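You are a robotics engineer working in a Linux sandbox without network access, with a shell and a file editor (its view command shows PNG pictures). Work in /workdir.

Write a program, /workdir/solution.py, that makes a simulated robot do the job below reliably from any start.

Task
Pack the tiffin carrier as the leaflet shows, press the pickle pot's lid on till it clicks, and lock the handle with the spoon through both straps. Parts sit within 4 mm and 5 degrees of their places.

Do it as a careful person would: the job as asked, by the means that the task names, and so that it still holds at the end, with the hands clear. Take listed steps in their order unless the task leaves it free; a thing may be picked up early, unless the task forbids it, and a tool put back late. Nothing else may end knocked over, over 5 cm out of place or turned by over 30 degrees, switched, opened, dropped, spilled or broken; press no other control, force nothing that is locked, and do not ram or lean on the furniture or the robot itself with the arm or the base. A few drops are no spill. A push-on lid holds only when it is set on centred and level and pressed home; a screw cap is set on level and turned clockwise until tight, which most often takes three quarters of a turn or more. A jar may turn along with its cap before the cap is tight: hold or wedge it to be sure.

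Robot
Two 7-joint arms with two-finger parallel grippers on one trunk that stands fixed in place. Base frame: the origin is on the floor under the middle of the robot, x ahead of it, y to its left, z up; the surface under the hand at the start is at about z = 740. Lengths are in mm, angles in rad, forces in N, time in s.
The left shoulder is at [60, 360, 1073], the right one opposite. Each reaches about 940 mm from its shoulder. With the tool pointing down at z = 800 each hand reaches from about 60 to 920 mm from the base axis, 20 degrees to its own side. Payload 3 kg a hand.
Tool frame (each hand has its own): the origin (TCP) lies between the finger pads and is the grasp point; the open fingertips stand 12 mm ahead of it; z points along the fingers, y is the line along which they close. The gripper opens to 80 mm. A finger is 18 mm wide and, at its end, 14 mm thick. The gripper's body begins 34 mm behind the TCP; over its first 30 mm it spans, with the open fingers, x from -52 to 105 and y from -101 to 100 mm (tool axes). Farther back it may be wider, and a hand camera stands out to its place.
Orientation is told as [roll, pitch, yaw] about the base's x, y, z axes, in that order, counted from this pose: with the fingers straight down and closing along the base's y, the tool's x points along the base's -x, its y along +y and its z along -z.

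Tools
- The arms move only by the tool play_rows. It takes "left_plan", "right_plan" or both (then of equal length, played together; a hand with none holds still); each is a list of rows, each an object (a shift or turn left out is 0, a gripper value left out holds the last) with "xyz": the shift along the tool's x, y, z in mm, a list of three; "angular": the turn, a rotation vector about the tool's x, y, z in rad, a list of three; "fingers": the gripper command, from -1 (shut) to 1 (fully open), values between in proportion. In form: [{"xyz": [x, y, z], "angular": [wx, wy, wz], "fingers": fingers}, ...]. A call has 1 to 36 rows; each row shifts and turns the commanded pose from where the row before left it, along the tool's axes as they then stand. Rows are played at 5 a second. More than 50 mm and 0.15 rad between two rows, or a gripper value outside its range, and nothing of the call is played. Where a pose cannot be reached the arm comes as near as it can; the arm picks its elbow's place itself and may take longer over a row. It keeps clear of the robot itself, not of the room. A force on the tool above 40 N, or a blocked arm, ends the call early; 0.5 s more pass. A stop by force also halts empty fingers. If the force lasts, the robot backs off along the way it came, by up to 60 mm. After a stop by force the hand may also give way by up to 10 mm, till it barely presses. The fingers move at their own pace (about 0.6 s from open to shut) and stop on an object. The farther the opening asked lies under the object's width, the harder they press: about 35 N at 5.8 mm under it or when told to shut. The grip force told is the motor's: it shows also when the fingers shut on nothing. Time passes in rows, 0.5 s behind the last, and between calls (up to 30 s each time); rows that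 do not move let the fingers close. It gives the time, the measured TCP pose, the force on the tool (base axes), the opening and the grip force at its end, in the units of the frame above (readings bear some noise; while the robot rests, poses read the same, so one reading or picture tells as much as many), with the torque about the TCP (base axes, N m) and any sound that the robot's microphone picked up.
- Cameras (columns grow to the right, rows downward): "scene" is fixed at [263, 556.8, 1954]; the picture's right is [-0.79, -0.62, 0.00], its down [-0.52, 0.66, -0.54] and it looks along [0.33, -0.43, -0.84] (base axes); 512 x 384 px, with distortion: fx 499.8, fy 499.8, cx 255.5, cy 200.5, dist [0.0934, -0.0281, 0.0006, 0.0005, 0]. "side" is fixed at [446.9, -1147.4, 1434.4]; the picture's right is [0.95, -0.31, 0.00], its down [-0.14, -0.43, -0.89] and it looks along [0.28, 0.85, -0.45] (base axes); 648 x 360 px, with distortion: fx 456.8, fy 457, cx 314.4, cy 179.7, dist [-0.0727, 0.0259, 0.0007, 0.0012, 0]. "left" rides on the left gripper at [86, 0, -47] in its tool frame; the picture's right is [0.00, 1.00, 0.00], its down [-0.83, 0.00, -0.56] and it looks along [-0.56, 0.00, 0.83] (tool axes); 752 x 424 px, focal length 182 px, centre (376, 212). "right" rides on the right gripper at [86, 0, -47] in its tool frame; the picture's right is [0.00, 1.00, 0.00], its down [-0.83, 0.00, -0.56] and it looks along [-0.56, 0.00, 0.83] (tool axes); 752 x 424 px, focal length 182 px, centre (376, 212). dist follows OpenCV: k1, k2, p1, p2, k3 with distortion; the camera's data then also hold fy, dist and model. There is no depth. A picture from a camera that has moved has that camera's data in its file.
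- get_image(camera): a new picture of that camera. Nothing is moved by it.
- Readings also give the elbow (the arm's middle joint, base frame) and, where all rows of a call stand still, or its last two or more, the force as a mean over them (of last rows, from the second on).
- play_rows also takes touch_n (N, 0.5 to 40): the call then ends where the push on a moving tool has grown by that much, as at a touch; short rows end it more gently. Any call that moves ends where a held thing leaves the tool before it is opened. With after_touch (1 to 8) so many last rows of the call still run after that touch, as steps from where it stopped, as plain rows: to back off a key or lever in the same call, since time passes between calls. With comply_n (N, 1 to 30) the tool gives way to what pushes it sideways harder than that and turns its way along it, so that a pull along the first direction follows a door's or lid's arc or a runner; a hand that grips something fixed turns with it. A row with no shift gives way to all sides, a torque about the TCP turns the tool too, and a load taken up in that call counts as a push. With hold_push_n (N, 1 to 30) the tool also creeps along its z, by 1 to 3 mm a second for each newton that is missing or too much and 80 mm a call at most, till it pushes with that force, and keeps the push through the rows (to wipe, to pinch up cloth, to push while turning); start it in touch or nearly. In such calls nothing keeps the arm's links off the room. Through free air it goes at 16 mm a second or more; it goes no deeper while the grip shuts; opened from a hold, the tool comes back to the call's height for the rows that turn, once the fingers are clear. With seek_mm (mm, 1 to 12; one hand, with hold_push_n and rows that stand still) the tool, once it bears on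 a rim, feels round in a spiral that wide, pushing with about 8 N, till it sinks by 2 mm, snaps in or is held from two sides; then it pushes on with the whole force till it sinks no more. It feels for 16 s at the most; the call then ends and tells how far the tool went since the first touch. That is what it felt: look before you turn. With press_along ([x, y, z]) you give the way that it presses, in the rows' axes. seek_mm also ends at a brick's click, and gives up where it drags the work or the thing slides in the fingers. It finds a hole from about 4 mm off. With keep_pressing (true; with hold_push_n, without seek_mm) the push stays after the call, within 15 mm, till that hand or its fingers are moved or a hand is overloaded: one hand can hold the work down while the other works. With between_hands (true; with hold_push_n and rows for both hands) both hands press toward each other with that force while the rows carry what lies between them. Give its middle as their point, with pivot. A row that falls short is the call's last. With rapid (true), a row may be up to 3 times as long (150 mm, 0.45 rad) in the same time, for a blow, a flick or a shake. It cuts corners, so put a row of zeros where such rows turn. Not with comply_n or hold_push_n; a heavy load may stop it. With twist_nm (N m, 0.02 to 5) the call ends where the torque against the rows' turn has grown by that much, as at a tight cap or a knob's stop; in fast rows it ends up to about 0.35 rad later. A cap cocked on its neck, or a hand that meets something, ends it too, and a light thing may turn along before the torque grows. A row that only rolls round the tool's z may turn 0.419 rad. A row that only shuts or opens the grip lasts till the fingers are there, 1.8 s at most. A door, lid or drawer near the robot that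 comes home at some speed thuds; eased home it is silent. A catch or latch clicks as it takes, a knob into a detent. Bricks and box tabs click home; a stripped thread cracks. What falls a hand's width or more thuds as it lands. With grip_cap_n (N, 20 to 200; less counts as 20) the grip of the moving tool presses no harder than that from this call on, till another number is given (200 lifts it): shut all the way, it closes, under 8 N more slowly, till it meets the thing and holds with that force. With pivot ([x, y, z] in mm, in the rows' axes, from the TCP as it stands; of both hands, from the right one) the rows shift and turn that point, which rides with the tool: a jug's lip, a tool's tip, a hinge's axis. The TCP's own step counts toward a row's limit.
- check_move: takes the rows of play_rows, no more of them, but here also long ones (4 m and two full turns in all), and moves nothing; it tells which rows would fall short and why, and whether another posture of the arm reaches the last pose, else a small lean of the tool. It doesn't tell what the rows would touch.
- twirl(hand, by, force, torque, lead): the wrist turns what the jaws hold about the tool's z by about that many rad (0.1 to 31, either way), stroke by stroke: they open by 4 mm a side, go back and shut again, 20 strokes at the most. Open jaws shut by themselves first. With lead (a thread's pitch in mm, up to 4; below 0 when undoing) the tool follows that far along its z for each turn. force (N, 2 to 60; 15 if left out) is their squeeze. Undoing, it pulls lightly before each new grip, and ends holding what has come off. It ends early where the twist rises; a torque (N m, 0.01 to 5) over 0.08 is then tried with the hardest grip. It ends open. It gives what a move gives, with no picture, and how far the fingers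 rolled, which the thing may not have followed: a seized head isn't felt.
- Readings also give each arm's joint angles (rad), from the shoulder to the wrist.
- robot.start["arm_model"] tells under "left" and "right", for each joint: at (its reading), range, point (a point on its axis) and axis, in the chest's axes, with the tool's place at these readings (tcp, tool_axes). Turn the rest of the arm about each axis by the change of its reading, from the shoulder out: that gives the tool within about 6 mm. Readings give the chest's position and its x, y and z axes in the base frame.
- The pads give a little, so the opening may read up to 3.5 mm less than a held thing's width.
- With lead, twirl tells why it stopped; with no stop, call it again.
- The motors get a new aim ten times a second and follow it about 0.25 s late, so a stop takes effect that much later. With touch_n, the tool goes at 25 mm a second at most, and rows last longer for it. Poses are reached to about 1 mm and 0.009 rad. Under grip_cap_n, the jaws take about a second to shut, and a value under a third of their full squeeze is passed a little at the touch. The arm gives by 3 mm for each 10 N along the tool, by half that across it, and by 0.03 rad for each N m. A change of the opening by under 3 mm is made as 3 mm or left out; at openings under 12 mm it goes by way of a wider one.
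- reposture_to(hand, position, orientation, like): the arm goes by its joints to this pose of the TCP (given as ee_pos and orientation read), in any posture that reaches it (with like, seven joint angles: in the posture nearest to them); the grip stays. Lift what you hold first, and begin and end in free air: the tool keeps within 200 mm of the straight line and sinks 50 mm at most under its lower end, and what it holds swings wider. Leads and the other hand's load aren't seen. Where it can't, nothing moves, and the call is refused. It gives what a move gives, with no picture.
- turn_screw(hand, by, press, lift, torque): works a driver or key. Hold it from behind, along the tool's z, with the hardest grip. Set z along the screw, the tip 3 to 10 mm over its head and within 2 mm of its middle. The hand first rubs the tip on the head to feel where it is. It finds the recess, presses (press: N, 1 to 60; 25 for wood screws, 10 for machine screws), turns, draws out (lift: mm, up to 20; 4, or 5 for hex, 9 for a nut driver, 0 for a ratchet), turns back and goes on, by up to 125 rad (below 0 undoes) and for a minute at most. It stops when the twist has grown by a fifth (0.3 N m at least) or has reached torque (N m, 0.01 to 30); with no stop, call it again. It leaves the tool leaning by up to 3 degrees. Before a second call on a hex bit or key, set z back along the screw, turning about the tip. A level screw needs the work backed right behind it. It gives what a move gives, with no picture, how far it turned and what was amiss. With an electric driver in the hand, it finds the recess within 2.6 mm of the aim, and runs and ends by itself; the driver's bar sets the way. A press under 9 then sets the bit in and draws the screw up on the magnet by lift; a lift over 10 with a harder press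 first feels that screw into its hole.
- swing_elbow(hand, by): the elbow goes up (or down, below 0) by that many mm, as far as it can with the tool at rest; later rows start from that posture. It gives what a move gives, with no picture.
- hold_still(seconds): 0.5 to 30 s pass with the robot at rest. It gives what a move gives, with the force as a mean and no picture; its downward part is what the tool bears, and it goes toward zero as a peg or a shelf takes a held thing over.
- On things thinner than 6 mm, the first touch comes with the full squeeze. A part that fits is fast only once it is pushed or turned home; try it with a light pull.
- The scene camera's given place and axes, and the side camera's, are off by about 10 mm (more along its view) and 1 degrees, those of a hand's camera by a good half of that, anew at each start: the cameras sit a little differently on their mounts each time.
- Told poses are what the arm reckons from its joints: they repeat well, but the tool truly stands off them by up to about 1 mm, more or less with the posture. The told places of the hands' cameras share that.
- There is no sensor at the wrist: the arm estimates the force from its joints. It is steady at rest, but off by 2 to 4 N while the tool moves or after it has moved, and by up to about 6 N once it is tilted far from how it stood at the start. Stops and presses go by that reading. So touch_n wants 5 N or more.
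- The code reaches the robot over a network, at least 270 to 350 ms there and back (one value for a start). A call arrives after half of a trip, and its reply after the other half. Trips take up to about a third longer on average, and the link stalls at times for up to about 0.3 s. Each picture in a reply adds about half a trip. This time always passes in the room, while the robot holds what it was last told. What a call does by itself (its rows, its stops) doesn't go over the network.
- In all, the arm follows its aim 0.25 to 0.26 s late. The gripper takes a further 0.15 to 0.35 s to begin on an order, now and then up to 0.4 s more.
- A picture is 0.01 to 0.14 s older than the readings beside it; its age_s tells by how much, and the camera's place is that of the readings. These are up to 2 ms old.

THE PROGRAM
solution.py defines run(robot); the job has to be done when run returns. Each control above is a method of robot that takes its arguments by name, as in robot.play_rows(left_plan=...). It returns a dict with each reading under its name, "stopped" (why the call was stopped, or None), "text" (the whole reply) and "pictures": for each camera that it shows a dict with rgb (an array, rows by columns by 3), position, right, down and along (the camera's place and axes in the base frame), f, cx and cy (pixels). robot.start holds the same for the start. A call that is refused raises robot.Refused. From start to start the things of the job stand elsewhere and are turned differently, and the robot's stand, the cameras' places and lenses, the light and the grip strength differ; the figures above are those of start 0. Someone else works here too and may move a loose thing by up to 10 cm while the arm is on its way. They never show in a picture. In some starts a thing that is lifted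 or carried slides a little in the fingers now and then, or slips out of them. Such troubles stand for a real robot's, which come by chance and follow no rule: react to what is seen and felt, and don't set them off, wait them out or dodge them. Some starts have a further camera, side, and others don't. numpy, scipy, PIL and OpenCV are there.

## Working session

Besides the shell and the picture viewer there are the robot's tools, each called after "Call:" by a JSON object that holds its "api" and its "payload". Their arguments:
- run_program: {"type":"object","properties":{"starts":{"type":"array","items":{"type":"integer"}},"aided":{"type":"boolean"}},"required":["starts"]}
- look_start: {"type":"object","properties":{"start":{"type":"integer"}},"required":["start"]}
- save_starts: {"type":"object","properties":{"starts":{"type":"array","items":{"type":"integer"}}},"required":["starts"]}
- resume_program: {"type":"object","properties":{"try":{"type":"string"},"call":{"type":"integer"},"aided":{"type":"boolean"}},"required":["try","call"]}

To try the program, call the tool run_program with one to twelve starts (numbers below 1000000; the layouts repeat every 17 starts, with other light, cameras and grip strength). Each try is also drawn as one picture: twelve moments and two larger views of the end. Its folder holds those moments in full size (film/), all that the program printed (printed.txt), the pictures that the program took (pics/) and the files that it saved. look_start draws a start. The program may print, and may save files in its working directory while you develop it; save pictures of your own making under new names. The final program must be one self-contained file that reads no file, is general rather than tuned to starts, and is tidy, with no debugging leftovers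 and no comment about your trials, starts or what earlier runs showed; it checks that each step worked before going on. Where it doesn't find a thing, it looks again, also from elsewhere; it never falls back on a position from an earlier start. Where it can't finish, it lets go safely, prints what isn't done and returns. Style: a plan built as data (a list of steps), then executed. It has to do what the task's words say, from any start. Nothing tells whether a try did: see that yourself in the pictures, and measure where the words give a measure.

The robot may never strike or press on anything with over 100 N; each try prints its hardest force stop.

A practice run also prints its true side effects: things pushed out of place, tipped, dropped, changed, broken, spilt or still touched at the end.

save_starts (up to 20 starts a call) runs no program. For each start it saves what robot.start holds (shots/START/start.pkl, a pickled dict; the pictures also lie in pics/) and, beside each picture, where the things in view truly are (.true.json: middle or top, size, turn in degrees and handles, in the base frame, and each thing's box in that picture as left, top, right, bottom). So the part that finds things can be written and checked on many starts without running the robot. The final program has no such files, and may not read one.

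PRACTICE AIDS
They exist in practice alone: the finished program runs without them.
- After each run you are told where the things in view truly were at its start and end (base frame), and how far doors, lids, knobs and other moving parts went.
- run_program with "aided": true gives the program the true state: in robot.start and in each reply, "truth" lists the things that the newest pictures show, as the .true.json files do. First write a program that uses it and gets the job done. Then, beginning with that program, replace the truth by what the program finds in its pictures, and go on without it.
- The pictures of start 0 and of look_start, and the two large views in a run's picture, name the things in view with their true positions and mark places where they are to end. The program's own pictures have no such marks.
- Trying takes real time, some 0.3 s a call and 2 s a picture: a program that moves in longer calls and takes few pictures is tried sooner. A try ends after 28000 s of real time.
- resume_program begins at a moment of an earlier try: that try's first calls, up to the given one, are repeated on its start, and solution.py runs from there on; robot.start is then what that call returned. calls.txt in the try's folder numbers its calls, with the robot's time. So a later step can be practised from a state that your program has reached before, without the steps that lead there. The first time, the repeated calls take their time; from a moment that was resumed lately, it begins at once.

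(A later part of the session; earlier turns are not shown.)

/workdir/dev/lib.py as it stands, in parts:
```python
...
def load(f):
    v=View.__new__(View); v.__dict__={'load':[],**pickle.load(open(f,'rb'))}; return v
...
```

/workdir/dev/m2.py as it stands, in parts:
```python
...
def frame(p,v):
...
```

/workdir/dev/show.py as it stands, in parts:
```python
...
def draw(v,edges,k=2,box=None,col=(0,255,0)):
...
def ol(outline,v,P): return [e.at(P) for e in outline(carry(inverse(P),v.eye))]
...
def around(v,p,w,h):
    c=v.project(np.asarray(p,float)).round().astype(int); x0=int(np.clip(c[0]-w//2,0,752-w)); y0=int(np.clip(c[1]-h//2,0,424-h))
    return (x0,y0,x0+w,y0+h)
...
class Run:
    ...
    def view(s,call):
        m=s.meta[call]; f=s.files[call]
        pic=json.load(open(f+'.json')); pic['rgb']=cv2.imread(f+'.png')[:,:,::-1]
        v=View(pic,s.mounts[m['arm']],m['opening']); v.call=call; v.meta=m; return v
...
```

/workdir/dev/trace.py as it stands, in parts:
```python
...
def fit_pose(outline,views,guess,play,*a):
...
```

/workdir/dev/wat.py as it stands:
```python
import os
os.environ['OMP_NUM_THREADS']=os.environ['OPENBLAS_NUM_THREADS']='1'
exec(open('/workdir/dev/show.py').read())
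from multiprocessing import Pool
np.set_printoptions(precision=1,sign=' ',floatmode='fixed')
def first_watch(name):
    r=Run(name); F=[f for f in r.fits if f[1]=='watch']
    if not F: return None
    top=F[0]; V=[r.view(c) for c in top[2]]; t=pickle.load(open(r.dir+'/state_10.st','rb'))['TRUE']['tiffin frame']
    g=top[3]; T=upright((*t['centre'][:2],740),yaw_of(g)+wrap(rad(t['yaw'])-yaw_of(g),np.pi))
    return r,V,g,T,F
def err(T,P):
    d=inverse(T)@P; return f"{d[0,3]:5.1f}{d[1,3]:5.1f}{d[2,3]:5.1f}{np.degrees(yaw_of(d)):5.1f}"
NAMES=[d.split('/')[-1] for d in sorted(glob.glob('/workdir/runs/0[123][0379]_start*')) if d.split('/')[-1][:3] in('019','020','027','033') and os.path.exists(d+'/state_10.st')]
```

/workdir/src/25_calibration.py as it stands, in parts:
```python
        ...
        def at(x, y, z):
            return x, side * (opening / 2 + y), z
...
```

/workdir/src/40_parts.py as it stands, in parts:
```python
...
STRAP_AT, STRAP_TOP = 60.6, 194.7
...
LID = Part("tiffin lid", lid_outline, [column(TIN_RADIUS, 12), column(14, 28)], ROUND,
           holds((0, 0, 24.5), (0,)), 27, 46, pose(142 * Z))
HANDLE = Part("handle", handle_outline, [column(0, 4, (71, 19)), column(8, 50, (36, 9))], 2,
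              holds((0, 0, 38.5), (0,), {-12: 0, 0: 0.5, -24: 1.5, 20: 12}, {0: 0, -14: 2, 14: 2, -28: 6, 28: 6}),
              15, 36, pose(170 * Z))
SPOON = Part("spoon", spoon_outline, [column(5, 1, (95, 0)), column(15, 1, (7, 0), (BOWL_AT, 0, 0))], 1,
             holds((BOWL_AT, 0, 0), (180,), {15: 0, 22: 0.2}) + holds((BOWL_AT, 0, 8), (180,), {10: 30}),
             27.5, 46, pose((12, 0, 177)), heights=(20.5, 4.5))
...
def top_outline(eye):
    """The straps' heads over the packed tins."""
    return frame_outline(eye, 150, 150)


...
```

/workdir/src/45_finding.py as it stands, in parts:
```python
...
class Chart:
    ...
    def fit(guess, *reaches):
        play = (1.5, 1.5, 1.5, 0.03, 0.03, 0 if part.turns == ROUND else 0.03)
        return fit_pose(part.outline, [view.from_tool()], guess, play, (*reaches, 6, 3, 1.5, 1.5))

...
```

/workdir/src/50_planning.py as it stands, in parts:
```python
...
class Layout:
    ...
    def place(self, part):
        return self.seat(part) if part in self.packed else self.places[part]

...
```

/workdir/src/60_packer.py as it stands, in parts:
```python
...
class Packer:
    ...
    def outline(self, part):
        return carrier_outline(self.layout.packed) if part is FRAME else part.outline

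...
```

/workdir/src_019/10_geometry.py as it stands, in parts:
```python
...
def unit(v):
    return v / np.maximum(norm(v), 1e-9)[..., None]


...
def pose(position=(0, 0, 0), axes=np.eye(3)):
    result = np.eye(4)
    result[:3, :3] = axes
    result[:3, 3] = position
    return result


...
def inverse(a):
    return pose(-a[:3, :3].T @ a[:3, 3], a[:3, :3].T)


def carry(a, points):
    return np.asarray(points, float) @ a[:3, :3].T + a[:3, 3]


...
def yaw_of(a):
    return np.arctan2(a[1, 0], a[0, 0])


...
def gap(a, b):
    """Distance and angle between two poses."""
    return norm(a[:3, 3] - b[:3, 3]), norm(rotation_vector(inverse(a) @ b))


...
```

```bash
cd /workdir && cat src/55_ways.py; sed -n 1,346p src/50_planning.py
```

```text
# ---------------------------------------------------------------- ways through the room

def load_balls(part, held):
    """The underside of a part that has this pose in the tool's frame."""
    points = carry(held, np.vstack([solid.underside() for solid in part.solids]))
    return np.column_stack([points, np.zeros(len(points))])


def lift_needed(centres, radii, solids, table, margins):
    """For each pose, how far it must rise for its balls to keep its margin."""
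    reach = radii + margins[:, None]
    lift = (table + reach - centres[..., 2]).max(1)
    for solid in solids:
        beside, above = solid.offsets(centres)
        need = np.sqrt(np.maximum(reach ** 2 - np.maximum(beside, 0) ** 2, 0)) - above
        lift = np.maximum(lift, np.where(beside < reach, need, 0).max(1))
    return np.maximum(lift, 0)


def travelled(tools):
    """The level length of a way up to each of its poses; a turn counts as well."""
    steps = norm(np.diff(tools[:, :2, 3], axis=0)) + [70 * gap(a, b)[1] for a, b in zip(tools, tools[1:])]
    return np.r_[0, np.cumsum(steps)]


def over_things(arm, tools, shape, solids, table, slope):
    """A way's poses, each as low as the things below it and the steepest slope allow."""
    ends = tools[[0, -1], 2, 3]
    along = travelled(tools)
    margins = np.clip(5 + 0.3 * np.minimum(along, along[-1] - along), 5, 18)
    apart = np.abs(along[:, None] - along)
    tools = tools.copy()
    tools[:, 2, 3] = ends.min()
    for _ in range(3):
        heights = tools[:, 2, 3] + lift_needed(*arm_balls(arm, tools, shape), solids, table, margins)
        heights = np.maximum(heights, np.maximum(ends[0] - slope * apart[0], ends[1] - slope * apart[-1]))
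        if np.abs(heights - tools[:, 2, 3]).max() < 3:
            break
        tools[:, 2, 3] = (heights - slope * np.maximum(apart - 12, 0)).max(1)
        tools = np.array([within_reach(arm, tool, 1.3 * margin) for tool, margin in zip(tools, margins)])
    return tools


def paced(tools, pace):
    """Poses along a finely drawn way, one for each row."""
    steps = np.array([gap(a, b) for a, b in zip(tools, tools[1:])]) / (pace.shift, pace.turn)
    rows = np.r_[0, np.cumsum(np.maximum(steps.max(1), 1e-6))]
    marks = np.interp(easing(rows[-1]) * rows[-1], rows, np.arange(len(tools)))
    index = np.minimum(marks.astype(int), len(tools) - 2)
    return [between(tools[k], tools[k + 1], mark - k) for k, mark in zip(index, marks)]


def way(arm, target, layout, but=(), load=NOTHING):
    """Poses that lead to a target.  A load goes low, and round other things rather than over them."""
    start, fine = arm.aim, Pace(10, 0.08)
    shape = np.vstack([finger_balls(arm.opening), load])
    routes = [[start] + arm.leg(start, target, fine)]
    if len(load):
        sideways = np.cross(Z, unit((target - start)[:3, 3] * (1, 1, 0)))
        share = np.linspace(0, 1, len(routes[0]))
        for bulge in (-150, -100, -50, 50, 100, 150):
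            offsets = bulge * np.minimum(1, 3.5 * np.minimum(share, 1 - share))[:, None] * sideways
            routes.append([shifted(tool, offset) for tool, offset in zip(routes[0], offsets)])
    best, least = None, np.inf
    for route in routes:
        tools = over_things(arm, np.array(route), shape, layout.solids(*but), layout.table, 2.5 if len(load) else 0.8)
        cost = np.sum(np.diff(travelled(tools)) * (1 + (tools[1:, 2, 3] - tools[:, 2, 3].min()) / 20))
        if route is not routes[0]:
            middles = carry(tools[len(tools) // 2], load[:, :3]).mean(0)
            if cv2.pointPolygonTest(layout.worktop, tuple(middles[:2]), True) < 30:
                continue
        if cost < least:
            best, least = tools, cost
    pace = STEADY if len(load) else BRISK
    poses = arm.leg(start, best[0], pace) if gap(start, best[0])[0] > 1 else []
    poses += paced(best, pace)
    return poses + arm.leg(best[-1], target, pace) if gap(best[-1], target)[0] > 0.1 else poses


# ---------------------------------------------------------------- room for the hands

def balls(radius, xs, ys, zs):
    centres = box_corners(xs, ys, zs)
    return np.column_stack([centres, np.full(len(centres), radius)])


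HAND = np.vstack([balls(12, (-10, 10), np.linspace(-91, 91, 11), (-46, -70)),
                  balls(16, (-12, 12), np.linspace(-87, 87, 8), (-94,)),
                  balls(10, (-46,), (-8, 8), (-51, -68)),
                  balls(20, (92,), (0,), (-60,)), balls(9, (66,), (0,), (-72,)), balls(9, (46,), (0,), (-81,)),
                  balls(48, (0,), (0,), (-150, -200)), balls(25, (0,), (-68, 68), (-132,))])
# The forearm's balls: how far they lie back from the wrist, how far toward the other arm, and their radius.
FOREARM = np.array([(0, 0, 68), (0, 78, 60), (70, 85, 48), (140, 65, 50), (160, 0, 50), (240, 0, 60)])
NOTHING = np.zeros((0, 4))
MEETING, APART = (600, 0, 1070), 170.0


def finger_balls(*openings):
    return np.vstack([balls(7, (-3, 3), (-opening / 2 - y, opening / 2 + y), (z,))
                      for opening in openings for y, z in ((7.3, 3.5), (11, -8), (19, -22))])


def placed(shape, tools):
    """Centres and radii of balls given in the tool's frame, for an array of tool poses."""
    centres = np.einsum("nij,kj->nki", tools[:, :3, :3], shape[:, :3]) + tools[:, None, :3, 3]
    return centres, shape[:, 3]


def arm_balls(arm, tools, more=NOTHING):
    """Balls that cover hand, wrist and forearm, and more that ride with the tool."""
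    centres, radii = placed(np.vstack([HAND, more]), tools)
    wrist = arm.wrist(tools)
    back = unit(unit(arm.shoulder - wrist) + 0.25 * Z)
    inward = arm.side * unit(np.cross(back, tools[:, :3, 2]))
    forearm = wrist[:, None] + FOREARM[:, :2] @ np.stack([back, inward], 1)
    return np.concatenate([centres, forearm], 1), np.r_[radii, FOREARM[:, 2]]


def clearance(centres, radii, solids, table=-np.inf, ample=60.0):
    """For each pose, the least distance of its balls from the solids and the table."""
    least = np.minimum((centres[..., 2] - radii - table).min(1), ample)
    middles = centres.mean(0)
    spread = norm(centres - middles).max(0) + radii
    for solid in solids:
        near = (solid.distance(middles) - spread < ample) & (centres[..., 2].min(0) - radii < solid.summit + ample)
        if near.any():
            least = np.minimum(least, (solid.distance(centres[:, near]) - radii[near]).min(1))
    return least


def shortfall(margin, least, ample):
    """No cost with an ample margin, more the smaller it is, and no way under the least."""
    return np.where(margin < least, np.inf, 8 * (np.maximum(ample - margin, 0) / (ample - least)) ** 2)


def within_reach(arm, tool, spare=8.0):
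    """The pose, drawn toward the shoulder as far as it must be."""
    for _ in range(2):
        lack = max(spare - arm.spare_reach(tool), 0)
        tool = shifted(tool, lack * unit((arm.shoulder - arm.wrist(tool)) * (1, 1, 0)))
    return tool


def raised(place, height):
    return shifted(place, max(height - place[2, 3], 0) * Z)


def stance_cost(arm, tools, openings, around, under, table, rise=0.0):
    """How awkward each of these tool poses is.

    The fingers may touch the solids under the hand, but not those around it.
    The arm must also reach the pose that lies rise higher.
    """
    higher = tools.copy()
    higher[:, 2, 3] += rise
    turn, turn_left = arm.wrist_turn(tools)
    cost = (shortfall(np.minimum(arm.spare_reach(tools), arm.spare_reach(higher)), 8, 45)
            + shortfall(turn_left, 0.3, 0.7) + 0.1 * turn ** 2)
    cost[tools[:, 2, 3] < table + FINGERTIP] = np.inf
    able = np.isfinite(cost)
    if able.any():
        room = np.minimum(clearance(*arm_balls(arm, tools[able]), around + under, table, 22),
                          clearance(*placed(finger_balls(*openings), tools[able]), around, ample=22))
        cost[able] += shortfall(room, 4, 22)
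    return cost


def meeting(fallen, grip, giver, taker):
    """How a fallen part passes from one hand to the other: the cost, both tool poses and the new hold."""
    part, grip = forms(fallen)[0], inverse(fallen.lying) @ grip
    places = np.vstack([turned_copies(upright(MEETING, rad(taker.side * yaw)) @ pose(axes=rotation(np.pi / 2 * Y)), 36)
                        for yaw in (90, 60, 120)])

    def strain(arm, tools):
        turn, turn_left = arm.wrist_turn(tools)
        axis, far = tools[:, :3, 2], tools @ pose(-APART * Z)
        in_line = np.sum(axis * unit(arm.wrist(tools) - arm.shoulder - 300 * Z), 1)
        upright_far = np.array([pointing_down(tool) for tool in far])
        reach = np.min([arm.spare_reach(poses) for poses in (tools, far, upright_far)], 0)
        return (shortfall(turn_left, 1, 2) + 0.1 * turn ** 2 + shortfall(reach, 30, 120)
                + shortfall(-in_line, -0.7, -0.2) + 8 * (1 + axis[:, 2]) ** 2)

    def hand(part, tool):
        centres, radii = placed(np.vstack([HAND, finger_balls(part.gape, part.width)]), tool[None])
        return centres[0], radii

    (others, other_radii), giving, options = hand(fallen, grip), strain(giver, places @ grip), []
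    for hold in part.holds:
        for taken in turned_copies(np.eye(4), part.turns) @ hold.grip:
            centres, radii = hand(part, taken)
            room = (norm(centres[:, None] - others) - radii[:, None] - other_radii).min()
            if room > 4:
                cost = hold.cost + shortfall(room, 4, 30) + giving + strain(taker, places @ taken)
                options.append((cost.min(), places[cost.argmin()] @ grip, places[cost.argmin()] @ taken, hold))
    return min(options, key=lambda option: option[0], default=(np.inf, None, None, None))


def look_pose(point, distance, yaw, elevation):
    """The tool pose whose camera looks at a point along yaw, from that far and that high."""
    tool = tool_pose((0, 0, 0), yaw, np.pi / 2 - CAMERA_DIP - elevation)
    camera = tool @ NOMINAL_MOUNT
    return shifted(tool, point - distance * camera[:3, 2] - camera[:3, 3])


# ---------------------------------------------------------------- choosing arms, holds and places

RELAY_COST, FAILURE_COST = 10.0, 5.0


@dataclass
class Transfer:
    """How an arm takes a part from one pose to another."""
    part: Part
    arm: Arm
    hold: Hold
    grip: np.ndarray            # the tool's pose in the part's frame, as last measured
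    source: np.ndarray
    target: np.ndarray
    cost: float


@dataclass
class Layout:
    """Where things are: the loose parts, those in the frame, and what only stands in the way."""
    table: float
    places: dict = field(default_factory=dict)
    packed: tuple = ()
    fixtures: list = field(default_factory=list)
    worktop: np.ndarray = None
    failed: list = field(default_factory=list)      # arms and holds that have not worked

    def moved(self, part, place):
        others = {other: at for other, at in self.places.items() if other not in forms(part)}
        return replace(self, places={**others, part: place})

    def form_of(self, part):
        """The form in which a part lies, or None if it has not been seen yet."""
        return next((form for form in forms(part) if form in self.places), None)

    def packing(self, part):
        return replace(self, packed=self.packed + (part,))

    def unpacking(self, part):
        return replace(self, packed=tuple(other for other in self.packed if other is not part))

    def seat(self, part):
        return self.places[FRAME] @ part.seat

    def place(self, part):
        return self.seat(part) if part in self.packed else self.places[part]

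    def solids_of(self, parts):
        return [solid.at(self.place(part)) for part in parts for solid in part.solids]

    def solids(self, *but):
        return self.fixtures + self.solids_of(part for part in self.places if part not in but)

    def in_frame(self, part, place):
        return part is not FRAME and norm((place - self.places[FRAME])[:2, 3]) < 20

    def stance(self, arm, part, grip, place):
        """Of a part's poses that look alike, the one in which the arm holds it best, and the cost."""
        places, below, rise, cost = turned_copies(place, part.turns), [], 30, 0
        if self.in_frame(part, place):
            below = [other for other in self.packed if other.turns == ROUND and other is not part]
            rise = max(self.table + STRAP_TOP + 12 - place[2, 3], rise)
            if part is SPOON:
                places = turned_copies(self.places[FRAME], 2) @ part.seat
                cost = stance_cost(arm, places @ pose(SPOON_TRAVEL * X) @ grip, [part.gape], self.solids(part), [],
                                   self.table)
        under = self.solids_of(below) + [solid.at(place) for solid in part.solids]
        cost += stance_cost(arm, places @ grip, (part.gape, part.width), self.solids(part, *below), under,
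                            self.table, rise)
        return places[cost.argmin()], cost.min()

    def hold_cost(self, arm, hold):
        return hold.cost + FAILURE_COST * self.failed.count((arm, hold))

    def pick_up(self, arms, fallen):
        """The best way to take a fallen part up so as to hand it over, or None."""
        best = None
        for hold, (arm, other) in itertools.product(fallen.holds, (arms, arms[::-1])):
            source, cost = self.stance(arm, fallen, hold.grip, self.places[fallen])
            cost += self.hold_cost(arm, hold) + meeting(fallen, hold.grip, arm, other)[0]
            if cost < (best.cost if best else np.inf):
                best = Transfer(fallen, arm, hold, hold.grip, source, source, cost)
        return best

    def transfer(self, arms, part, target):
        """The best way to bring a part straight to a target, or None."""
        best = None
        for hold, arm in itertools.product(sorted(part.holds, key=lambda hold: hold.cost), arms):
            limit, cost = best.cost if best else np.inf, self.hold_cost(arm, hold)
            if cost < limit:
                end, more = self.stance(arm, part, hold.grip, target)
                cost += more
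            if cost < limit:
                source, more = self.stance(arm, part, hold.grip, self.places[part])
                if cost + more < limit:
                    best = Transfer(part, arm, hold, hold.grip, source, end, cost + more)
        return best

    def pull(self, arms, tin):
        """The best way to hook a tin by its rim and slide it along the table, or None."""
        starts, others, best = turned_copies(self.places[tin], ROUND), self.solids(tin), None
        ends = starts @ pose(70 * Y)
        room = clearance(ends[:, None, :3, 3], np.array([TIN_RADIUS]), others)
        for hold, arm in itertools.product(HOOKS, arms):
            cost = shortfall(room, 5, 30) + sum(stance_cost(arm, places @ hold.grip, [80], others, [], self.table)
                                                for places in (starts, ends))
            if cost.min() < (best.cost if best else np.inf):
                best = Transfer(tin, arm, hold, hold.grip, starts[cost.argmin()], ends[cost.argmin()], cost.min())
        return best

    def free_spots(self, part, margin, step):
        """Points of the worktop where the part would stand that far from everything else, and how far."""
        radius = max(norm(solid.underside()[:, :2]).max() for solid in part.solids)
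        (x0, y0), (x1, y1) = self.worktop.min(0), self.worktop.max(0)
        spots = box_corners(np.arange(x0, x1, step), np.arange(y0, y1, step), (self.table,))
        spots = spots[[cv2.pointPolygonTest(self.worktop, (x, y), True) > radius for x, y, _ in spots]]
        room = clearance(spots[:, None], np.array([radius]), self.solids(part))
        return spots[room > margin], room[room > margin]

    def relay(self, arms, part):
        """A transfer to a free spot from which the part can then be packed, or None."""
        spots, room = self.free_spots(part, 20, 30)
        here, frame = self.places[part][:3, 3], self.places[FRAME][:3, 3]
        packer = min(arms, key=lambda arm: norm(arm.shoulder - frame))
        taker = min(arms, key=lambda arm: norm(arm.shoulder - here))
        promise = (sum(np.maximum(norm((spots - arm.shoulder)[:, :2]) - 700, 0) for arm in (packer, taker))
                   + np.maximum(60 - room, 0) + np.maximum(220 - norm(spots - frame), 0) + 0.1 * norm(spots - here))
        best = None
        for spot in spots[np.argsort(promise)[:6]]:
            for yaw in (0,) if part.turns == ROUND else (0, np.pi / 2):
                place = upright(spot, yaw)
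                first = self.transfer(arms, part, place)
                second = first and self.moved(part, place).transfer(arms, part, self.seat(part))
                if second and (best is None or first.cost + second.cost + RELAY_COST < best.cost):
                    best = replace(first, cost=first.cost + second.cost + RELAY_COST)
        return best

    def next_transfer(self, arms, part):
        """The next move toward packing a part: to its seat, or to a spot from which that is easier."""
        direct = self.transfer(arms, part, self.seat(part))
        if part is SPOON or (direct and direct.cost < RELAY_COST + 2):
            return direct
        return min(filter(None, (direct, self.relay(arms, part))), key=lambda move: move.cost, default=None)

    def watch_poses(self, arm, frame, along, holder, holder_tools):
        """Tool poses, low to high, from which an arm sees the spoon's way while the other one holds it."""
        point = carry(frame, (along, 0, SLOT_LOW))
        yaw = yaw_of(frame) + np.pi / 2 * np.sign(np.dot(frame[:3, 1], point - arm.shoulder))
        others, other_radii = arm_balls(holder, holder_tools, finger_balls(SPOON.gape))
        solids = self.solids(SPOON) + [column(20, SLOT_HIGH, (140, 0), (130, 0, 0)).at(frame)]
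        poses = []
        for elevation in rad(np.array([10, 27, 45])):
            options = list(itertools.product((165, 200, 240, 290), rad(np.arange(-45, 46, 15))))
            tools = np.array([look_pose(point, distance, yaw + turn, elevation) for distance, turn in options])
            cost = (stance_cost(arm, tools, [80], solids, [], self.table)
                    + [((distance - 150) / 40) ** 2 + 8 * turn ** 2 for distance, turn in options])
            centres, radii = arm_balls(arm, tools, finger_balls(80))
            for best in np.argsort(cost)[:np.isfinite(cost).sum()]:
                apart = norm(centres[best][None, :, None] - others[:, None]) - radii[:, None] - other_radii
                if apart.min() > 35:
                    poses.append(tools[best])
                    break
        return poses

    def locking_cost(self, arms):
        move = self.transfer(arms, SPOON, self.seat(SPOON))
        if not move:
            return 1000
        watcher = arms[move.arm is arms[0]]
        tools = np.array([move.target @ pose(back * X) @ move.grip for back in (0, SPOON_TRAVEL)])
        poses = self.watch_poses(watcher, move.target @ inverse(SPOON.seat), STRAP_AT, move.arm, tools)
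        return 2 * move.cost + (500, 300, 15, 0)[len(poses)]

    def packing_cost(self, arms, limit=np.inf):
        """How awkward it is to pack what is left, with the frame where it stands."""
        layout, total = self, 0.0
        for part in CONTENTS[:-1]:
            if part not in self.packed and total < limit:
                direct = layout.transfer(arms, part, layout.seat(part))
                if direct and direct.cost < RELAY_COST + 4:
                    total += direct.cost
                else:
                    total += min(direct.cost if direct else np.inf, RELAY_COST + 4 + layout.awkwardness(arms, part))
                layout = layout.packing(part)
        return total + layout.locking_cost(arms) if total < limit else total

    def awkwardness(self, arms, part):
        """The cost of taking a part up and of packing it, each in its own best way."""
        return sum(min(300, *(hold.cost + self.stance(arm, part, hold.grip, place)[1]
                              for hold in part.holds for arm in arms))
                   for place in (self.places[part], self.seat(part)))

    def frame_cost(self, arms, place, limit=np.inf):
        """The packing cost with the frame at a place, given that it may come to stand a little off."""
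        if self.moved(FRAME, place).packing_cost(arms, limit) >= limit:
            return np.inf
        offsets = 4 * heading(rad(np.array([45, 135, 225, 315])))
        return np.mean([self.moved(FRAME, shifted(place, offset)).packing_cost(arms) for offset in offsets])

    def frame_move(self, arms):
        """The transfer that brings the frame to where packing is easiest, or None if it may stay."""
        spots, room = self.free_spots(FRAME, 14, 10)
        bowl, across = carry(self.places[SPOON], BOWL_AT * X), self.places[SPOON][:3, 1]
        beside_bowl = spots - bowl - np.clip((spots - bowl) @ across, -90, 90)[:, None] * across
        far = np.sort([norm((spots - arm.shoulder)[:, :2]) for arm in arms], 0)
        promise = (np.maximum(far[0] - 720, 0) + 0.5 * np.clip(far[1] - 740, 0, 120) + np.maximum(45 - room, 0)
                   + 3 * np.maximum(112 - norm(beside_bowl[:, :2]), 0)
                   + 0.05 * norm(spots - self.places[FRAME][:3, 3]))
        best, limit = None, self.frame_cost(arms, self.places[FRAME]) - RELAY_COST / 2
        for _ in range(min(20, len(spots))):
            spot = spots[promise.argmin()]
            promise = promise + 1000 * (norm(spots - spot) < 28)
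            for yaw in rad(np.array([90, 70, 110])):
                move = self.transfer(arms, FRAME, upright(spot, yaw))
                if move:
                    cost = move.cost + self.frame_cost(arms, move.target, limit - move.cost)
                    if cost < limit:
                        best, limit = move, cost
        return best
```

```bash
cd /workdir && cat > /tmp/t1.py <<'EOF'
exec(open('/workdir/dev/wat.py').read())
def cap_outline(eye):
    return top_outline(eye)+[e.at(p.seat) for p in (LID,HANDLE) for e in p.outline(eye-p.seat[:3,3])]
def one(name):
    r=Run(name)
    if not os.path.exists(r.dir+'/state_12.st'): return None
    W=[f for f in r.fits if f[1]=='watch']; S=[f for f in r.fits if f[1]=='straps']
    if not S: return None
    top=W[-2]; V=[r.view(c) for c in top[2]]
    f=fit_pose(cap_outline,V,top[3],(4,4,3,0,0,.04)); frame=fit_pose(top_outline,V,f.place,(2,2,0,0,0,.02),(2,1.5,1.5)).place
    v=r.view(S[-1][2][0]); v0=V[-1]
    T=pickle.load(open(r.dir+'/state_12.st','rb'))['TRUE']; fc=np.array(T['tiffin frame']['centre'][:2]); e=np.array(T['tiffin spoon']['centre'][:2])-fc
    true=e@frame[:2,0]-12
    c0=fit_pose(cap_outline,[v0],frame,(5,0,0,0,0,0),(20,12,6,3,1.5))
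    c=fit_pose(cap_outline,[v],frame,(5,0,0,0,0,0),(20,12,6,3,1.5))
    seat=c.place@SPOON.seat
    fs=[fit_pose(SPOON.outline,[v],seat@pose(d*X),(4,0,1.5,0,0,0),(4,2,1.5)) for d in (-8,0,8,16)]
    b=max(fs,key=lambda f:f.share)
    el=np.degrees(np.arcsin(unit(v.eye-carry(frame,(STRAP_AT,0,177)))[2]))
    return f"{name:13s} el{el:3.0f} c0 {(inverse(frame)@c0.place)[0,3]:4.1f} {c0.share:.2f} c {(inverse(frame)@c.place)[0,3]:4.1f} {c.share:.2f} true {true:4.1f} best {(inverse(seat)@b.place)[0,3]:4.1f} {b.share:.2f} | "+' '.join(f"{(inverse(seat)@f.place)[0,3]:5.1f}/{f.share:.2f}" for f in fs)
with Pool(8) as p:
    for s in p.map(one,NAMES):
        if s: print(s)
EOF
nproc; python3 /tmp/t1.py
```

```text
2
019_start10   el  9 c0 -0.0 0.62 c -0.1 0.60 true -0.0 best  1.2 0.48 |  -7.3/0.42   1.2/0.48   6.9/0.44  19.9/0.47
019_start11   el 44 c0 -0.0 0.66 c  0.0 0.60 true  2.9 best  3.0 0.69 |  -7.8/0.49   3.0/0.69   3.0/0.69   6.2/0.50
019_start12   el  8 c0  0.3 0.70 c -0.0 0.64 true  0.6 best  6.1 0.62 |  -5.5/0.55   1.0/0.60   6.1/0.62  15.4/0.51
019_start13   el 26 c0 -0.3 0.75 c -0.3 0.59 true  0.6 best -4.6 0.57 |  -4.6/0.57  -0.8/0.55   5.8/0.47  16.6/0.45
019_start14   el 45 c0  0.3 0.55 c  0.1 0.45 true -0.3 best  0.2 0.63 |  -5.5/0.50   0.2/0.63   1.3/0.62  12.2/0.42
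019_start15   el 45 c0 -0.2 0.47 c -0.2 0.43 true  2.1 best  2.0 0.69 |  -7.0/0.47   1.9/0.69   2.0/0.69  11.3/0.44
019_start16   el 43 c0  0.1 0.66 c  0.1 0.58 true  1.3 best  1.4 0.83 |  -5.3/0.54   1.4/0.83   1.5/0.83  13.3/0.52
019_start19   el 44 c0 -0.2 0.64 c -0.3 0.56 true  0.6 best -0.0 0.74 |  -1.9/0.57  -0.0/0.74   0.1/0.71   9.7/0.46
019_start5    el  8 c0 -0.1 0.72 c -0.3 0.68 true -0.3 best 15.8 0.73 |  -7.7/0.61   4.8/0.68   8.5/0.70  15.8/0.73
019_start6    el 10 c0  0.3 0.70 c  0.3 0.74 true  0.6 best 18.1 0.72 |  -5.7/0.67   3.6/0.66   7.8/0.68  18.1/0.72
019_start9    el 44 c0  0.6 0.56 c  0.4 0.45 true -1.2 best -1.2 0.77 |  -2.3/0.75  -1.2/0.77  -1.1/0.77  15.2/0.47
020_start13   el  9 c0 -0.2 0.67 c -0.2 0.64 true  0.0 best -0.8 0.58 |  -5.9/0.53  -0.8/0.58   6.5/0.53  13.8/0.57
020_start15   el 45 c0 -0.3 0.52 c -0.1 0.50 true  0.3 best  1.4 0.65 |  -6.6/0.42   1.4/0.65   1.4/0.64  13.5/0.26
020_start17   el  9 c0 -0.1 0.71 c  0.0 0.69 true  0.0 best 10.5 0.67 |  -7.7/0.60   0.0/0.60   8.0/0.65  10.5/0.67
020_start18   el 10 c0 -0.1 0.71 c  0.0 0.71 true -1.2 best  7.6 0.74 |  -4.4/0.71   1.1/0.64   7.6/0.74  14.1/0.70
020_start20   el  9 c0  0.0 0.69 c  0.0 0.70 true -0.3 best -7.8 0.66 |  -7.8/0.66  -5.8/0.65   7.3/0.66  14.1/0.64
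020_start21   el 26 c0  0.2 0.60 c  0.0 0.59 true -0.0 best -0.2 0.84 |  -1.5/0.81  -0.2/0.84   4.6/0.67  11.5/0.62
020_start22   el 11 c0  0.0 0.66 c  0.1 0.60 true -3.1 best -4.2 0.55 |  -7.4/0.53  -4.2/0.55   4.7/0.51  17.0/0.44
020_start23   el  9 c0  0.0 0.68 c -0.0 0.65 true -0.3 best  7.9 0.69 |  -8.0/0.67   2.6/0.67   7.9/0.69  15.3/0.66
020_start27   el 10 c0  0.2 0.67 c  0.2 0.63 true  1.0 best -4.0 0.62 |  -7.5/0.54  -4.0/0.62   7.5/0.57  14.2/0.57
020_start29   el  8 c0  0.0 0.68 c -0.0 0.68 true  0.0 best -8.9 0.47 |  -8.9/0.47   2.6/0.47  10.0/0.44  18.1/0.43
020_start8    el 29 c0  0.0 0.74 c -0.0 0.66 true  0.1 best -0.4 0.78 |  -1.7/0.68  -0.4/0.78   1.7/0.74   9.1/0.56
027_start30   el 10 c0  0.2 0.60 c  0.2 0.51 true -0.9 best  0.4 0.55 |  -6.4/0.52   0.4/0.55   8.0/0.54  11.7/0.54
027_start32   el  8 c0 -0.2 0.69 c -0.1 0.66 true  0.6 best  0.9 0.59 |  -6.6/0.53   0.9/0.59   6.8/0.57  15.5/0.51
027_start33   el  9 c0  0.1 0.62 c  0.3 0.51 true  0.1 best -8.3 0.45 |  -8.3/0.45  -0.3/0.42   8.9/0.41  13.8/0.44
027_start34   el 10 c0  0.1 0.67 c -0.0 0.66 true  0.0 best -2.4 0.67 |  -6.5/0.61  -2.4/0.67   5.6/0.64  10.6/0.59
027_start35   el 10 c0 -0.1 0.69 c -0.1 0.65 true -0.9 best 17.9 0.76 |  -3.6/0.72  -2.5/0.73   4.5/0.71  17.9/0.76
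027_start38   el 10 c0  0.0 0.61 c  0.0 0.61 true  1.0 best -6.0 0.68 |  -6.0/0.68  -2.3/0.63   9.0/0.62  19.1/0.58
027_start39   el 10 c0  0.5 0.46 c  0.2 0.39 true  1.0 best -1.7 0.48 |  -6.9/0.47  -1.7/0.48   8.0/0.45  15.9/0.44
027_start40   el  9 c0 -0.1 0.70 c -0.1 0.66 true -1.0 best -3.4 0.68 |  -7.5/0.57  -3.4/0.68   8.1/0.64  15.4/0.57
027_start41   el 43 c0  0.1 0.62 c  0.2 0.58 true  1.0 best  0.2 0.67 |   0.2/0.67   0.3/0.67   0.4/0.66  12.6/0.36
033_start31   el 27 c0  0.0 0.63 c  0.1 0.55 true -1.2 best -0.8 0.74 |  -0.9/0.72  -0.8/0.74   5.4/0.56  13.9/0.57
033_start36   el  9 c0 -0.2 0.70 c -0.1 0.69 true -1.9 best  8.4 0.74 |  -7.5/0.69  -2.4/0.72   8.4/0.74  14.9/0.67
033_start37   el 10 c0  0.3 0.69 c  0.3 0.66 true  0.1 best  7.2 0.67 |  -6.4/0.63   0.1/0.60   7.2/0.67  15.6/0.61
033_start47   el 27 c0  0.3 0.64 c  0.0 0.56 true  0.0 best  4.6 0.64 |  -8.1/0.55   0.2/0.60   4.6/0.64  11.7/0.61
033_start50   el  8 c0  0.1 0.76 c  0.1 0.66 true  1.0 best -0.5 0.47 |  -6.4/0.46  -0.5/0.47   7.8/0.43  14.9/0.44
033_start52   el  9 c0 -0.2 0.66 c -0.3 0.62 true  0.0 best -2.2 0.65 |  -9.3/0.58  -2.2/0.65   5.9/0.62  17.6/0.56
033_start54   el  8 c0 -0.2 0.69 c -0.1 0.67 true -0.9 best -8.1 0.71 |  -8.1/0.71  -5.4/0.68   5.8/0.63  16.2/0.57
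033_start55   el  9 c0  0.4 0.68 c  0.5 0.66 true  0.1 best -6.2 0.71 |  -6.2/0.71  -1.5/0.68   7.7/0.66  17.4/0.68
033_start56   el 28 c0 -0.2 0.53 c  0.2 0.36 true  4.0 best  9.9 0.50 |  -9.1/0.39   1.3/0.46   6.6/0.49   9.9/0.50
033_start57   el  8 c0  0.2 0.62 c  0.3 0.56 true  2.2 best -0.9 0.46 |  -5.8/0.43  -0.9/0.46   7.4/0.43  15.0/0.42
033_start58   el 10 c0  0.2 0.66 c  0.0 0.61 true  1.0 best  8.6 0.71 |  -5.8/0.68  -2.5/0.69   8.6/0.71  14.2/0.66
033_start62   el  9 c0 -0.1 0.69 c  0.0 0.65 true  0.6 best -8.6 0.70 |  -8.6/0.70   2.0/0.64   6.4/0.63  16.7/0.69
```

```bash
cd /workdir && cat > /tmp/t2.py <<'EOF'
exec(open('/workdir/dev/wat.py').read())
def cap_outline(eye):
    return top_outline(eye)+[e.at(p.seat) for p in (LID,HANDLE) for e in p.outline(eye-p.seat[:3,3])]
r=Run('034_start56')
W=[f for f in r.fits if f[1]=='watch']; S=[f for f in r.fits if f[1]=='straps']
top=W[-2]; V=[r.view(c) for c in top[2]]
f=fit_pose(cap_outline,V,top[3],(4,4,3,0,0,.04)); frame=fit_pose(top_outline,V,f.place,(2,2,0,0,0,.02),(2,1.5,1.5)).place
print(f.share,frame[:3,3],np.degrees(yaw_of(frame)))
for s in S[-10:]:
    v=r.view(s[2][0]); t=v.meta['truth']['tiffin frame']['centre']
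    c=fit_pose(cap_outline,[v],frame,(5,0,0,0,0,0),(20,12,6,3,1.5))
    c2=fit_pose(cap_outline,[v],frame,(10,0,0,0,0,0),(24,12,6,3,1.5))
    print(v.call,t,f'{(inverse(frame)@c.place)[0,3]:.1f} {c.share:.2f}  {(inverse(frame)@c2.place)[0,3]:.1f} {c2.share:.2f}')
# synthetic offsets on all runs
def one(name):
    r=Run(name); W=[f for f in r.fits if f[1]=='watch']
    if not W: return None
    top=W[0]; V=[r.view(c) for c in top[2]]
    f=fit_pose(cap_outline,V,top[3],(4,4,3,0,0,.04)); frame=fit_pose(top_outline,V,f.place,(2,2,0,0,0,.02),(2,1.5,1.5)).place
    s=f'{name:12s} {f.share:.2f} |'
    for d in (-14,-7,-3,3,7,14):
        c=fit_pose(cap_outline,V[-1:],frame@pose(d*X),(10,0,0,0,0,0),(20,12,6,3,1.5)); s+=f' {(inverse(frame)@c.place)[0,3]:5.1f}'
    s+=' |'
    for d in (-14,-7,7,14):
        c=fit_pose(cap_outline,V,top[3]@pose(d*X),(10,0,0,0,0,0),(20,12,6,3)); 
        c=fit_pose(cap_outline,V,c.place,(4,4,3,0,0,.04)); c=fit_pose(top_outline,V,c.place,(2,2,0,0,0,.02),(2,1.5,1.5))
        s+=f' {max(gap(frame,c.place)[0],60*gap(frame,c.place)[1]):4.1f}'
    return s
with Pool(2) as p:
    for s in p.map(one,NAMES):
        if s: print(s)
EOF
python3 /tmp/t2.py
```

```text
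0.49790940766550523 [737.4 -83.2 737.7] -90.5473380482681
452 [737.0, -83.0, 837.0] 0.1 0.41  0.1 0.41
456 [737.0, -83.0, 837.0] 0.2 0.41  0.2 0.41
459 [737.0, -83.0, 837.0] 0.1 0.43  0.1 0.43
462 [737.0, -83.0, 837.0] 0.2 0.42  0.2 0.42
465 [737.0, -83.0, 837.0] 0.1 0.41  0.1 0.41
468 [738.0, -84.0, 837.0] 0.5 0.35  1.4 0.33
471 [738.0, -84.0, 837.0] 0.3 0.32  3.3 0.30
474 [738.0, -84.0, 838.0] 0.2 0.34  0.2 0.34
477 [739.0, -71.0, 838.0] -0.0 0.23  -0.1 0.22
480 [740.0, -57.0, 838.0] 2.3 0.20  2.3 0.20
019_start10  0.56 |   0.4   0.4   0.4   0.4   0.4   0.4 |  0.0  0.0  0.0  0.0
019_start11  0.69 |  -0.0  -0.0  -0.0  -0.0  -0.0  -0.0 |  0.0  0.0  0.0  0.0
019_start12  0.68 |   0.1   0.2   0.1   0.2   0.2   0.2 |  0.0  0.0  0.0  0.0
019_start13  0.72 |  -0.0  -0.0  -0.0  -0.0  -0.0  -0.0 |  0.0  0.0  0.0  0.0
019_start14  0.60 |   0.3   0.3   0.3   0.3   0.3   0.3 |  0.0  0.0  0.0  0.0
019_start15  0.58 |  -0.1  -0.1  -0.1  -0.1  -0.1  -0.1 |  0.0  0.0  0.0  0.0
019_start16  0.66 |   0.2   0.2   0.2   0.2   0.2   0.2 |  0.0  0.0  0.0  0.0
019_start19  0.67 |  -0.2  -0.2  -0.2  -0.2  -0.2  -0.2 |  0.0  0.0  0.0  0.0
019_start5   0.68 |   0.2   0.2   0.2   0.2   0.2   0.2 |  0.0  0.0  0.0  0.0
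019_start6   0.68 |  -0.1  -0.1  -0.1  -0.1  -0.1  -0.1 |  0.0  0.0  0.0  0.0
019_start9   0.58 |   0.3   0.3   0.3   0.3   0.3   0.3 |  0.0  0.0  0.0  0.0
020_start13  0.64 |  -4.6  -0.1  -0.1  -0.1  -0.1  -0.1 |  0.0  0.0  0.0  0.0
020_start15  0.55 |  -0.4  -0.4  -0.4  -0.4  -0.4  -0.4 |  0.0  0.0  0.0  0.0
020_start17  0.70 |   0.2   0.2   0.2   0.2   0.2   0.2 |  0.0  0.0  0.0  0.0
020_start18  0.74 |   0.2   0.2   0.2   0.2   0.2   0.3 |  0.0  0.0  0.0  0.0
020_start20  0.66 |  -0.1  -0.1  -0.1  -0.1  -0.1  -0.1 |  0.0  0.0  0.0  0.0
020_start21  0.62 |  -0.1  -0.1  -0.1  -0.1  -0.1  -0.1 |  0.0  0.0  0.0  0.0
020_start22  0.56 |  -0.1  -0.1  -0.1  -0.1  -0.1  -0.1 |  0.0  0.0  0.0  0.0
020_start23  0.67 |  -0.2  -0.2  -0.1  -0.1  -0.1  -0.1 |  0.0  0.0  0.0  0.0
020_start27  0.65 |   0.3   0.3   0.3   0.3   0.3   0.3 |  0.0  0.0  0.0  0.0
020_start29  0.64 |  -0.2   0.1   0.1   0.1   0.1   1.6 |  0.0  0.0  0.0  7.0
020_start8   0.70 |   0.0   0.0   0.0   0.0   0.0   0.0 |  0.0  0.0  0.0  0.0
027_start30  0.67 |  -9.5  -5.7  -0.0  -0.0  -0.0  14.8 |  0.0  0.0  0.0 14.6
027_start32  0.66 |  -0.0  -0.0  -0.0  -0.0  -0.0  -0.0 |  0.0  0.0  0.0  6.9
027_start33  0.61 |  -0.4  -0.4  -0.4  -0.4  -0.4  -0.4 |  0.0  0.0  0.0  0.0
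027_start34  0.57 | -10.7   0.5   0.5   0.5   0.5   5.0 |  7.2  0.0  0.0  0.0
027_start35  0.69 |  -0.0  -0.0  -0.0  -0.0   0.0   0.0 |  0.0  0.0  0.0  0.0
027_start38  0.61 |  -0.1  -0.1  -0.1  -0.1  -0.1  -0.1 |  0.0  0.0  0.0  0.0
027_start39  0.56 |  -4.3   0.5   0.5   0.5   0.5   6.3 |  0.0  0.0  0.0  0.0
027_start40  0.65 |  -0.1  -0.1  -0.1  -0.1  -0.1  -0.1 |  0.0  0.0  0.0  0.0
027_start41  0.59 |   0.1   0.1   0.1   0.1   0.1   0.1 |  0.0  0.0  0.0  0.0
033_start31  0.66 |   0.2   0.2   0.2   0.2   0.2   0.2 |  0.0  0.0  0.0  0.0
033_start36  0.74 |  -6.0   0.1   0.1   0.1   0.1   0.1 |  0.0  0.0  0.0  0.0
033_start37  0.71 |  -0.4  -0.4  -0.4  -0.4  -0.4  -0.4 |  0.0  0.0  0.0  0.0
033_start47  0.66 |   0.2   0.2   0.3   0.3   0.3   0.3 |  0.0  0.0  0.0  0.0
033_start50  0.69 |  -0.0   0.0   0.0   0.0   0.0   0.0 |  0.0  0.0  0.0  0.0
033_start52  0.58 |   1.1   1.1   1.1   1.1   1.1   1.1 |  0.0  0.0  0.0  0.0
033_start54  0.70 |  -0.1  -0.1  -0.1  -0.1  -0.1  -0.1 |  0.0  0.0  0.0  0.0
033_start55  0.64 |  -0.4  -0.3  -0.3  -0.3  -0.3  -0.3 |  0.0  0.0  0.0 15.2
033_start56  0.53 |  -3.9  -0.2   0.0   0.0   0.0  11.4 |  0.0  0.0  0.0 12.2
033_start57  0.55 |  -0.5  -0.5  -0.5  -0.5  -0.5  -0.5 |  0.0  0.0  0.0  0.0
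033_start58  0.61 |  -0.2  -0.2  -0.2  -0.2  -0.2  -0.2 |  0.0  0.0  0.0  0.0
033_start62  0.64 |  -4.7   0.0   0.1   0.1   0.1   6.1 |  0.0  0.0  0.0  4.0
```

```bash
cd /workdir && cat > /tmp/t3.py <<'EOF'
exec(open('/workdir/dev/wat.py').read())
def cap_outline(eye):
    return top_outline(eye)+[e.at(p.seat) for p in (LID,HANDLE) for e in p.outline(eye-p.seat[:3,3])]
def fit_along(outline, views, guess, offsets, play,*a):
    return max((fit_pose(outline, views, guess @ pose(x * X), play,*a) for x in offsets), key=lambda fit: fit.share)
r=Run('034_start56')
W=[f for f in r.fits if f[1]=='watch']; S=[f for f in r.fits if f[1]=='straps']
top=W[-2]; V=[r.view(c) for c in top[2]]
f=fit_pose(cap_outline,V,top[3],(4,4,3,0,0,.04)); frame=fit_pose(top_outline,V,f.place,(2,2,0,0,0,.02),(2,1.5,1.5)).place
ims=[]
for s in S[-10:]:
    v=r.view(s[2][0]); t=v.meta['truth']['tiffin frame']['centre']
    t0=time.time(); c=fit_along(cap_outline,[v],frame,range(-18,7,6),(4,0,0,0,0,0),(4,2,1.5))
    print(v.call,t,f'{(inverse(frame)@c.place)[0,3]:.1f} {c.share:.2f}',time.time()-t0)
    if v.call in(452,477): ims.append(draw(v,ol(cap_outline,v,c.place),3,around(v,carry(frame,(0,0,170)),250,170)))
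cv2.imwrite('/tmp/a.png',np.hstack(ims))
def one(name):
    r=Run(name); W=[f for f in r.fits if f[1]=='watch']; S=[f for f in r.fits if f[1]=='straps']
    if not S: return None
    top=W[-2]; V=[r.view(c) for c in top[2]]
    f=fit_pose(cap_outline,V,top[3],(4,4,3,0,0,.04)); frame=fit_pose(top_outline,V,f.place,(2,2,0,0,0,.02),(2,1.5,1.5)).place
    s=f'{name:12s} {f.share:.2f} |'
    for q in S[-10:]:
        c=fit_along(cap_outline,[r.view(q[2][0])],frame,range(-18,7,6),(4,0,0,0,0,0),(4,2,1.5)); s+=f' {(inverse(frame)@c.place)[0,3]:5.1f}'
    s+=' |'
    for d in (3,9,15):
        c=fit_along(cap_outline,V,top[3]@pose(d*X),range(-18,7,6),(4,4,3,0,0,.04))
        c=fit_pose(top_outline,V,c.place,(2,2,0,0,0,.02),(2,1.5,1.5))
        s+=f' {max(gap(frame,c.place)[0],60*gap(frame,c.place)[1]):4.1f}'
    return s
with Pool(2) as p:
    for s in p.map(one,NAMES):
        if s and max(abs(float(x)) for x in s.replace('|','').split()[2:])>.6: print(s)
EOF
sed -i '1a import time' /tmp/t3.py; python3 /tmp/t3.py
```

```text
452 [737.0, -83.0, 837.0] 0.1 0.42 0.12744903564453125
456 [737.0, -83.0, 837.0] 0.2 0.41 0.13471627235412598
459 [737.0, -83.0, 837.0] 0.1 0.43 0.1272566318511963
462 [737.0, -83.0, 837.0] 0.2 0.41 0.11898922920227051
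465 [737.0, -83.0, 837.0] 0.1 0.42 0.11894059181213379
468 [738.0, -84.0, 837.0] 0.3 0.35 0.12419414520263672
471 [738.0, -84.0, 837.0] -0.8 0.35 0.1313648223876953
474 [738.0, -84.0, 838.0] 0.2 0.33 0.1296372413635254
477 [739.0, -71.0, 838.0] -13.0 0.30 0.13075542449951172
480 [740.0, -57.0, 838.0] -6.2 0.22 0.12517762184143066
027_start39  0.56 |   0.5   0.5   0.7   0.7   0.6   0.5   0.4   0.5   0.2   0.1 |  0.0  0.0  0.0
```

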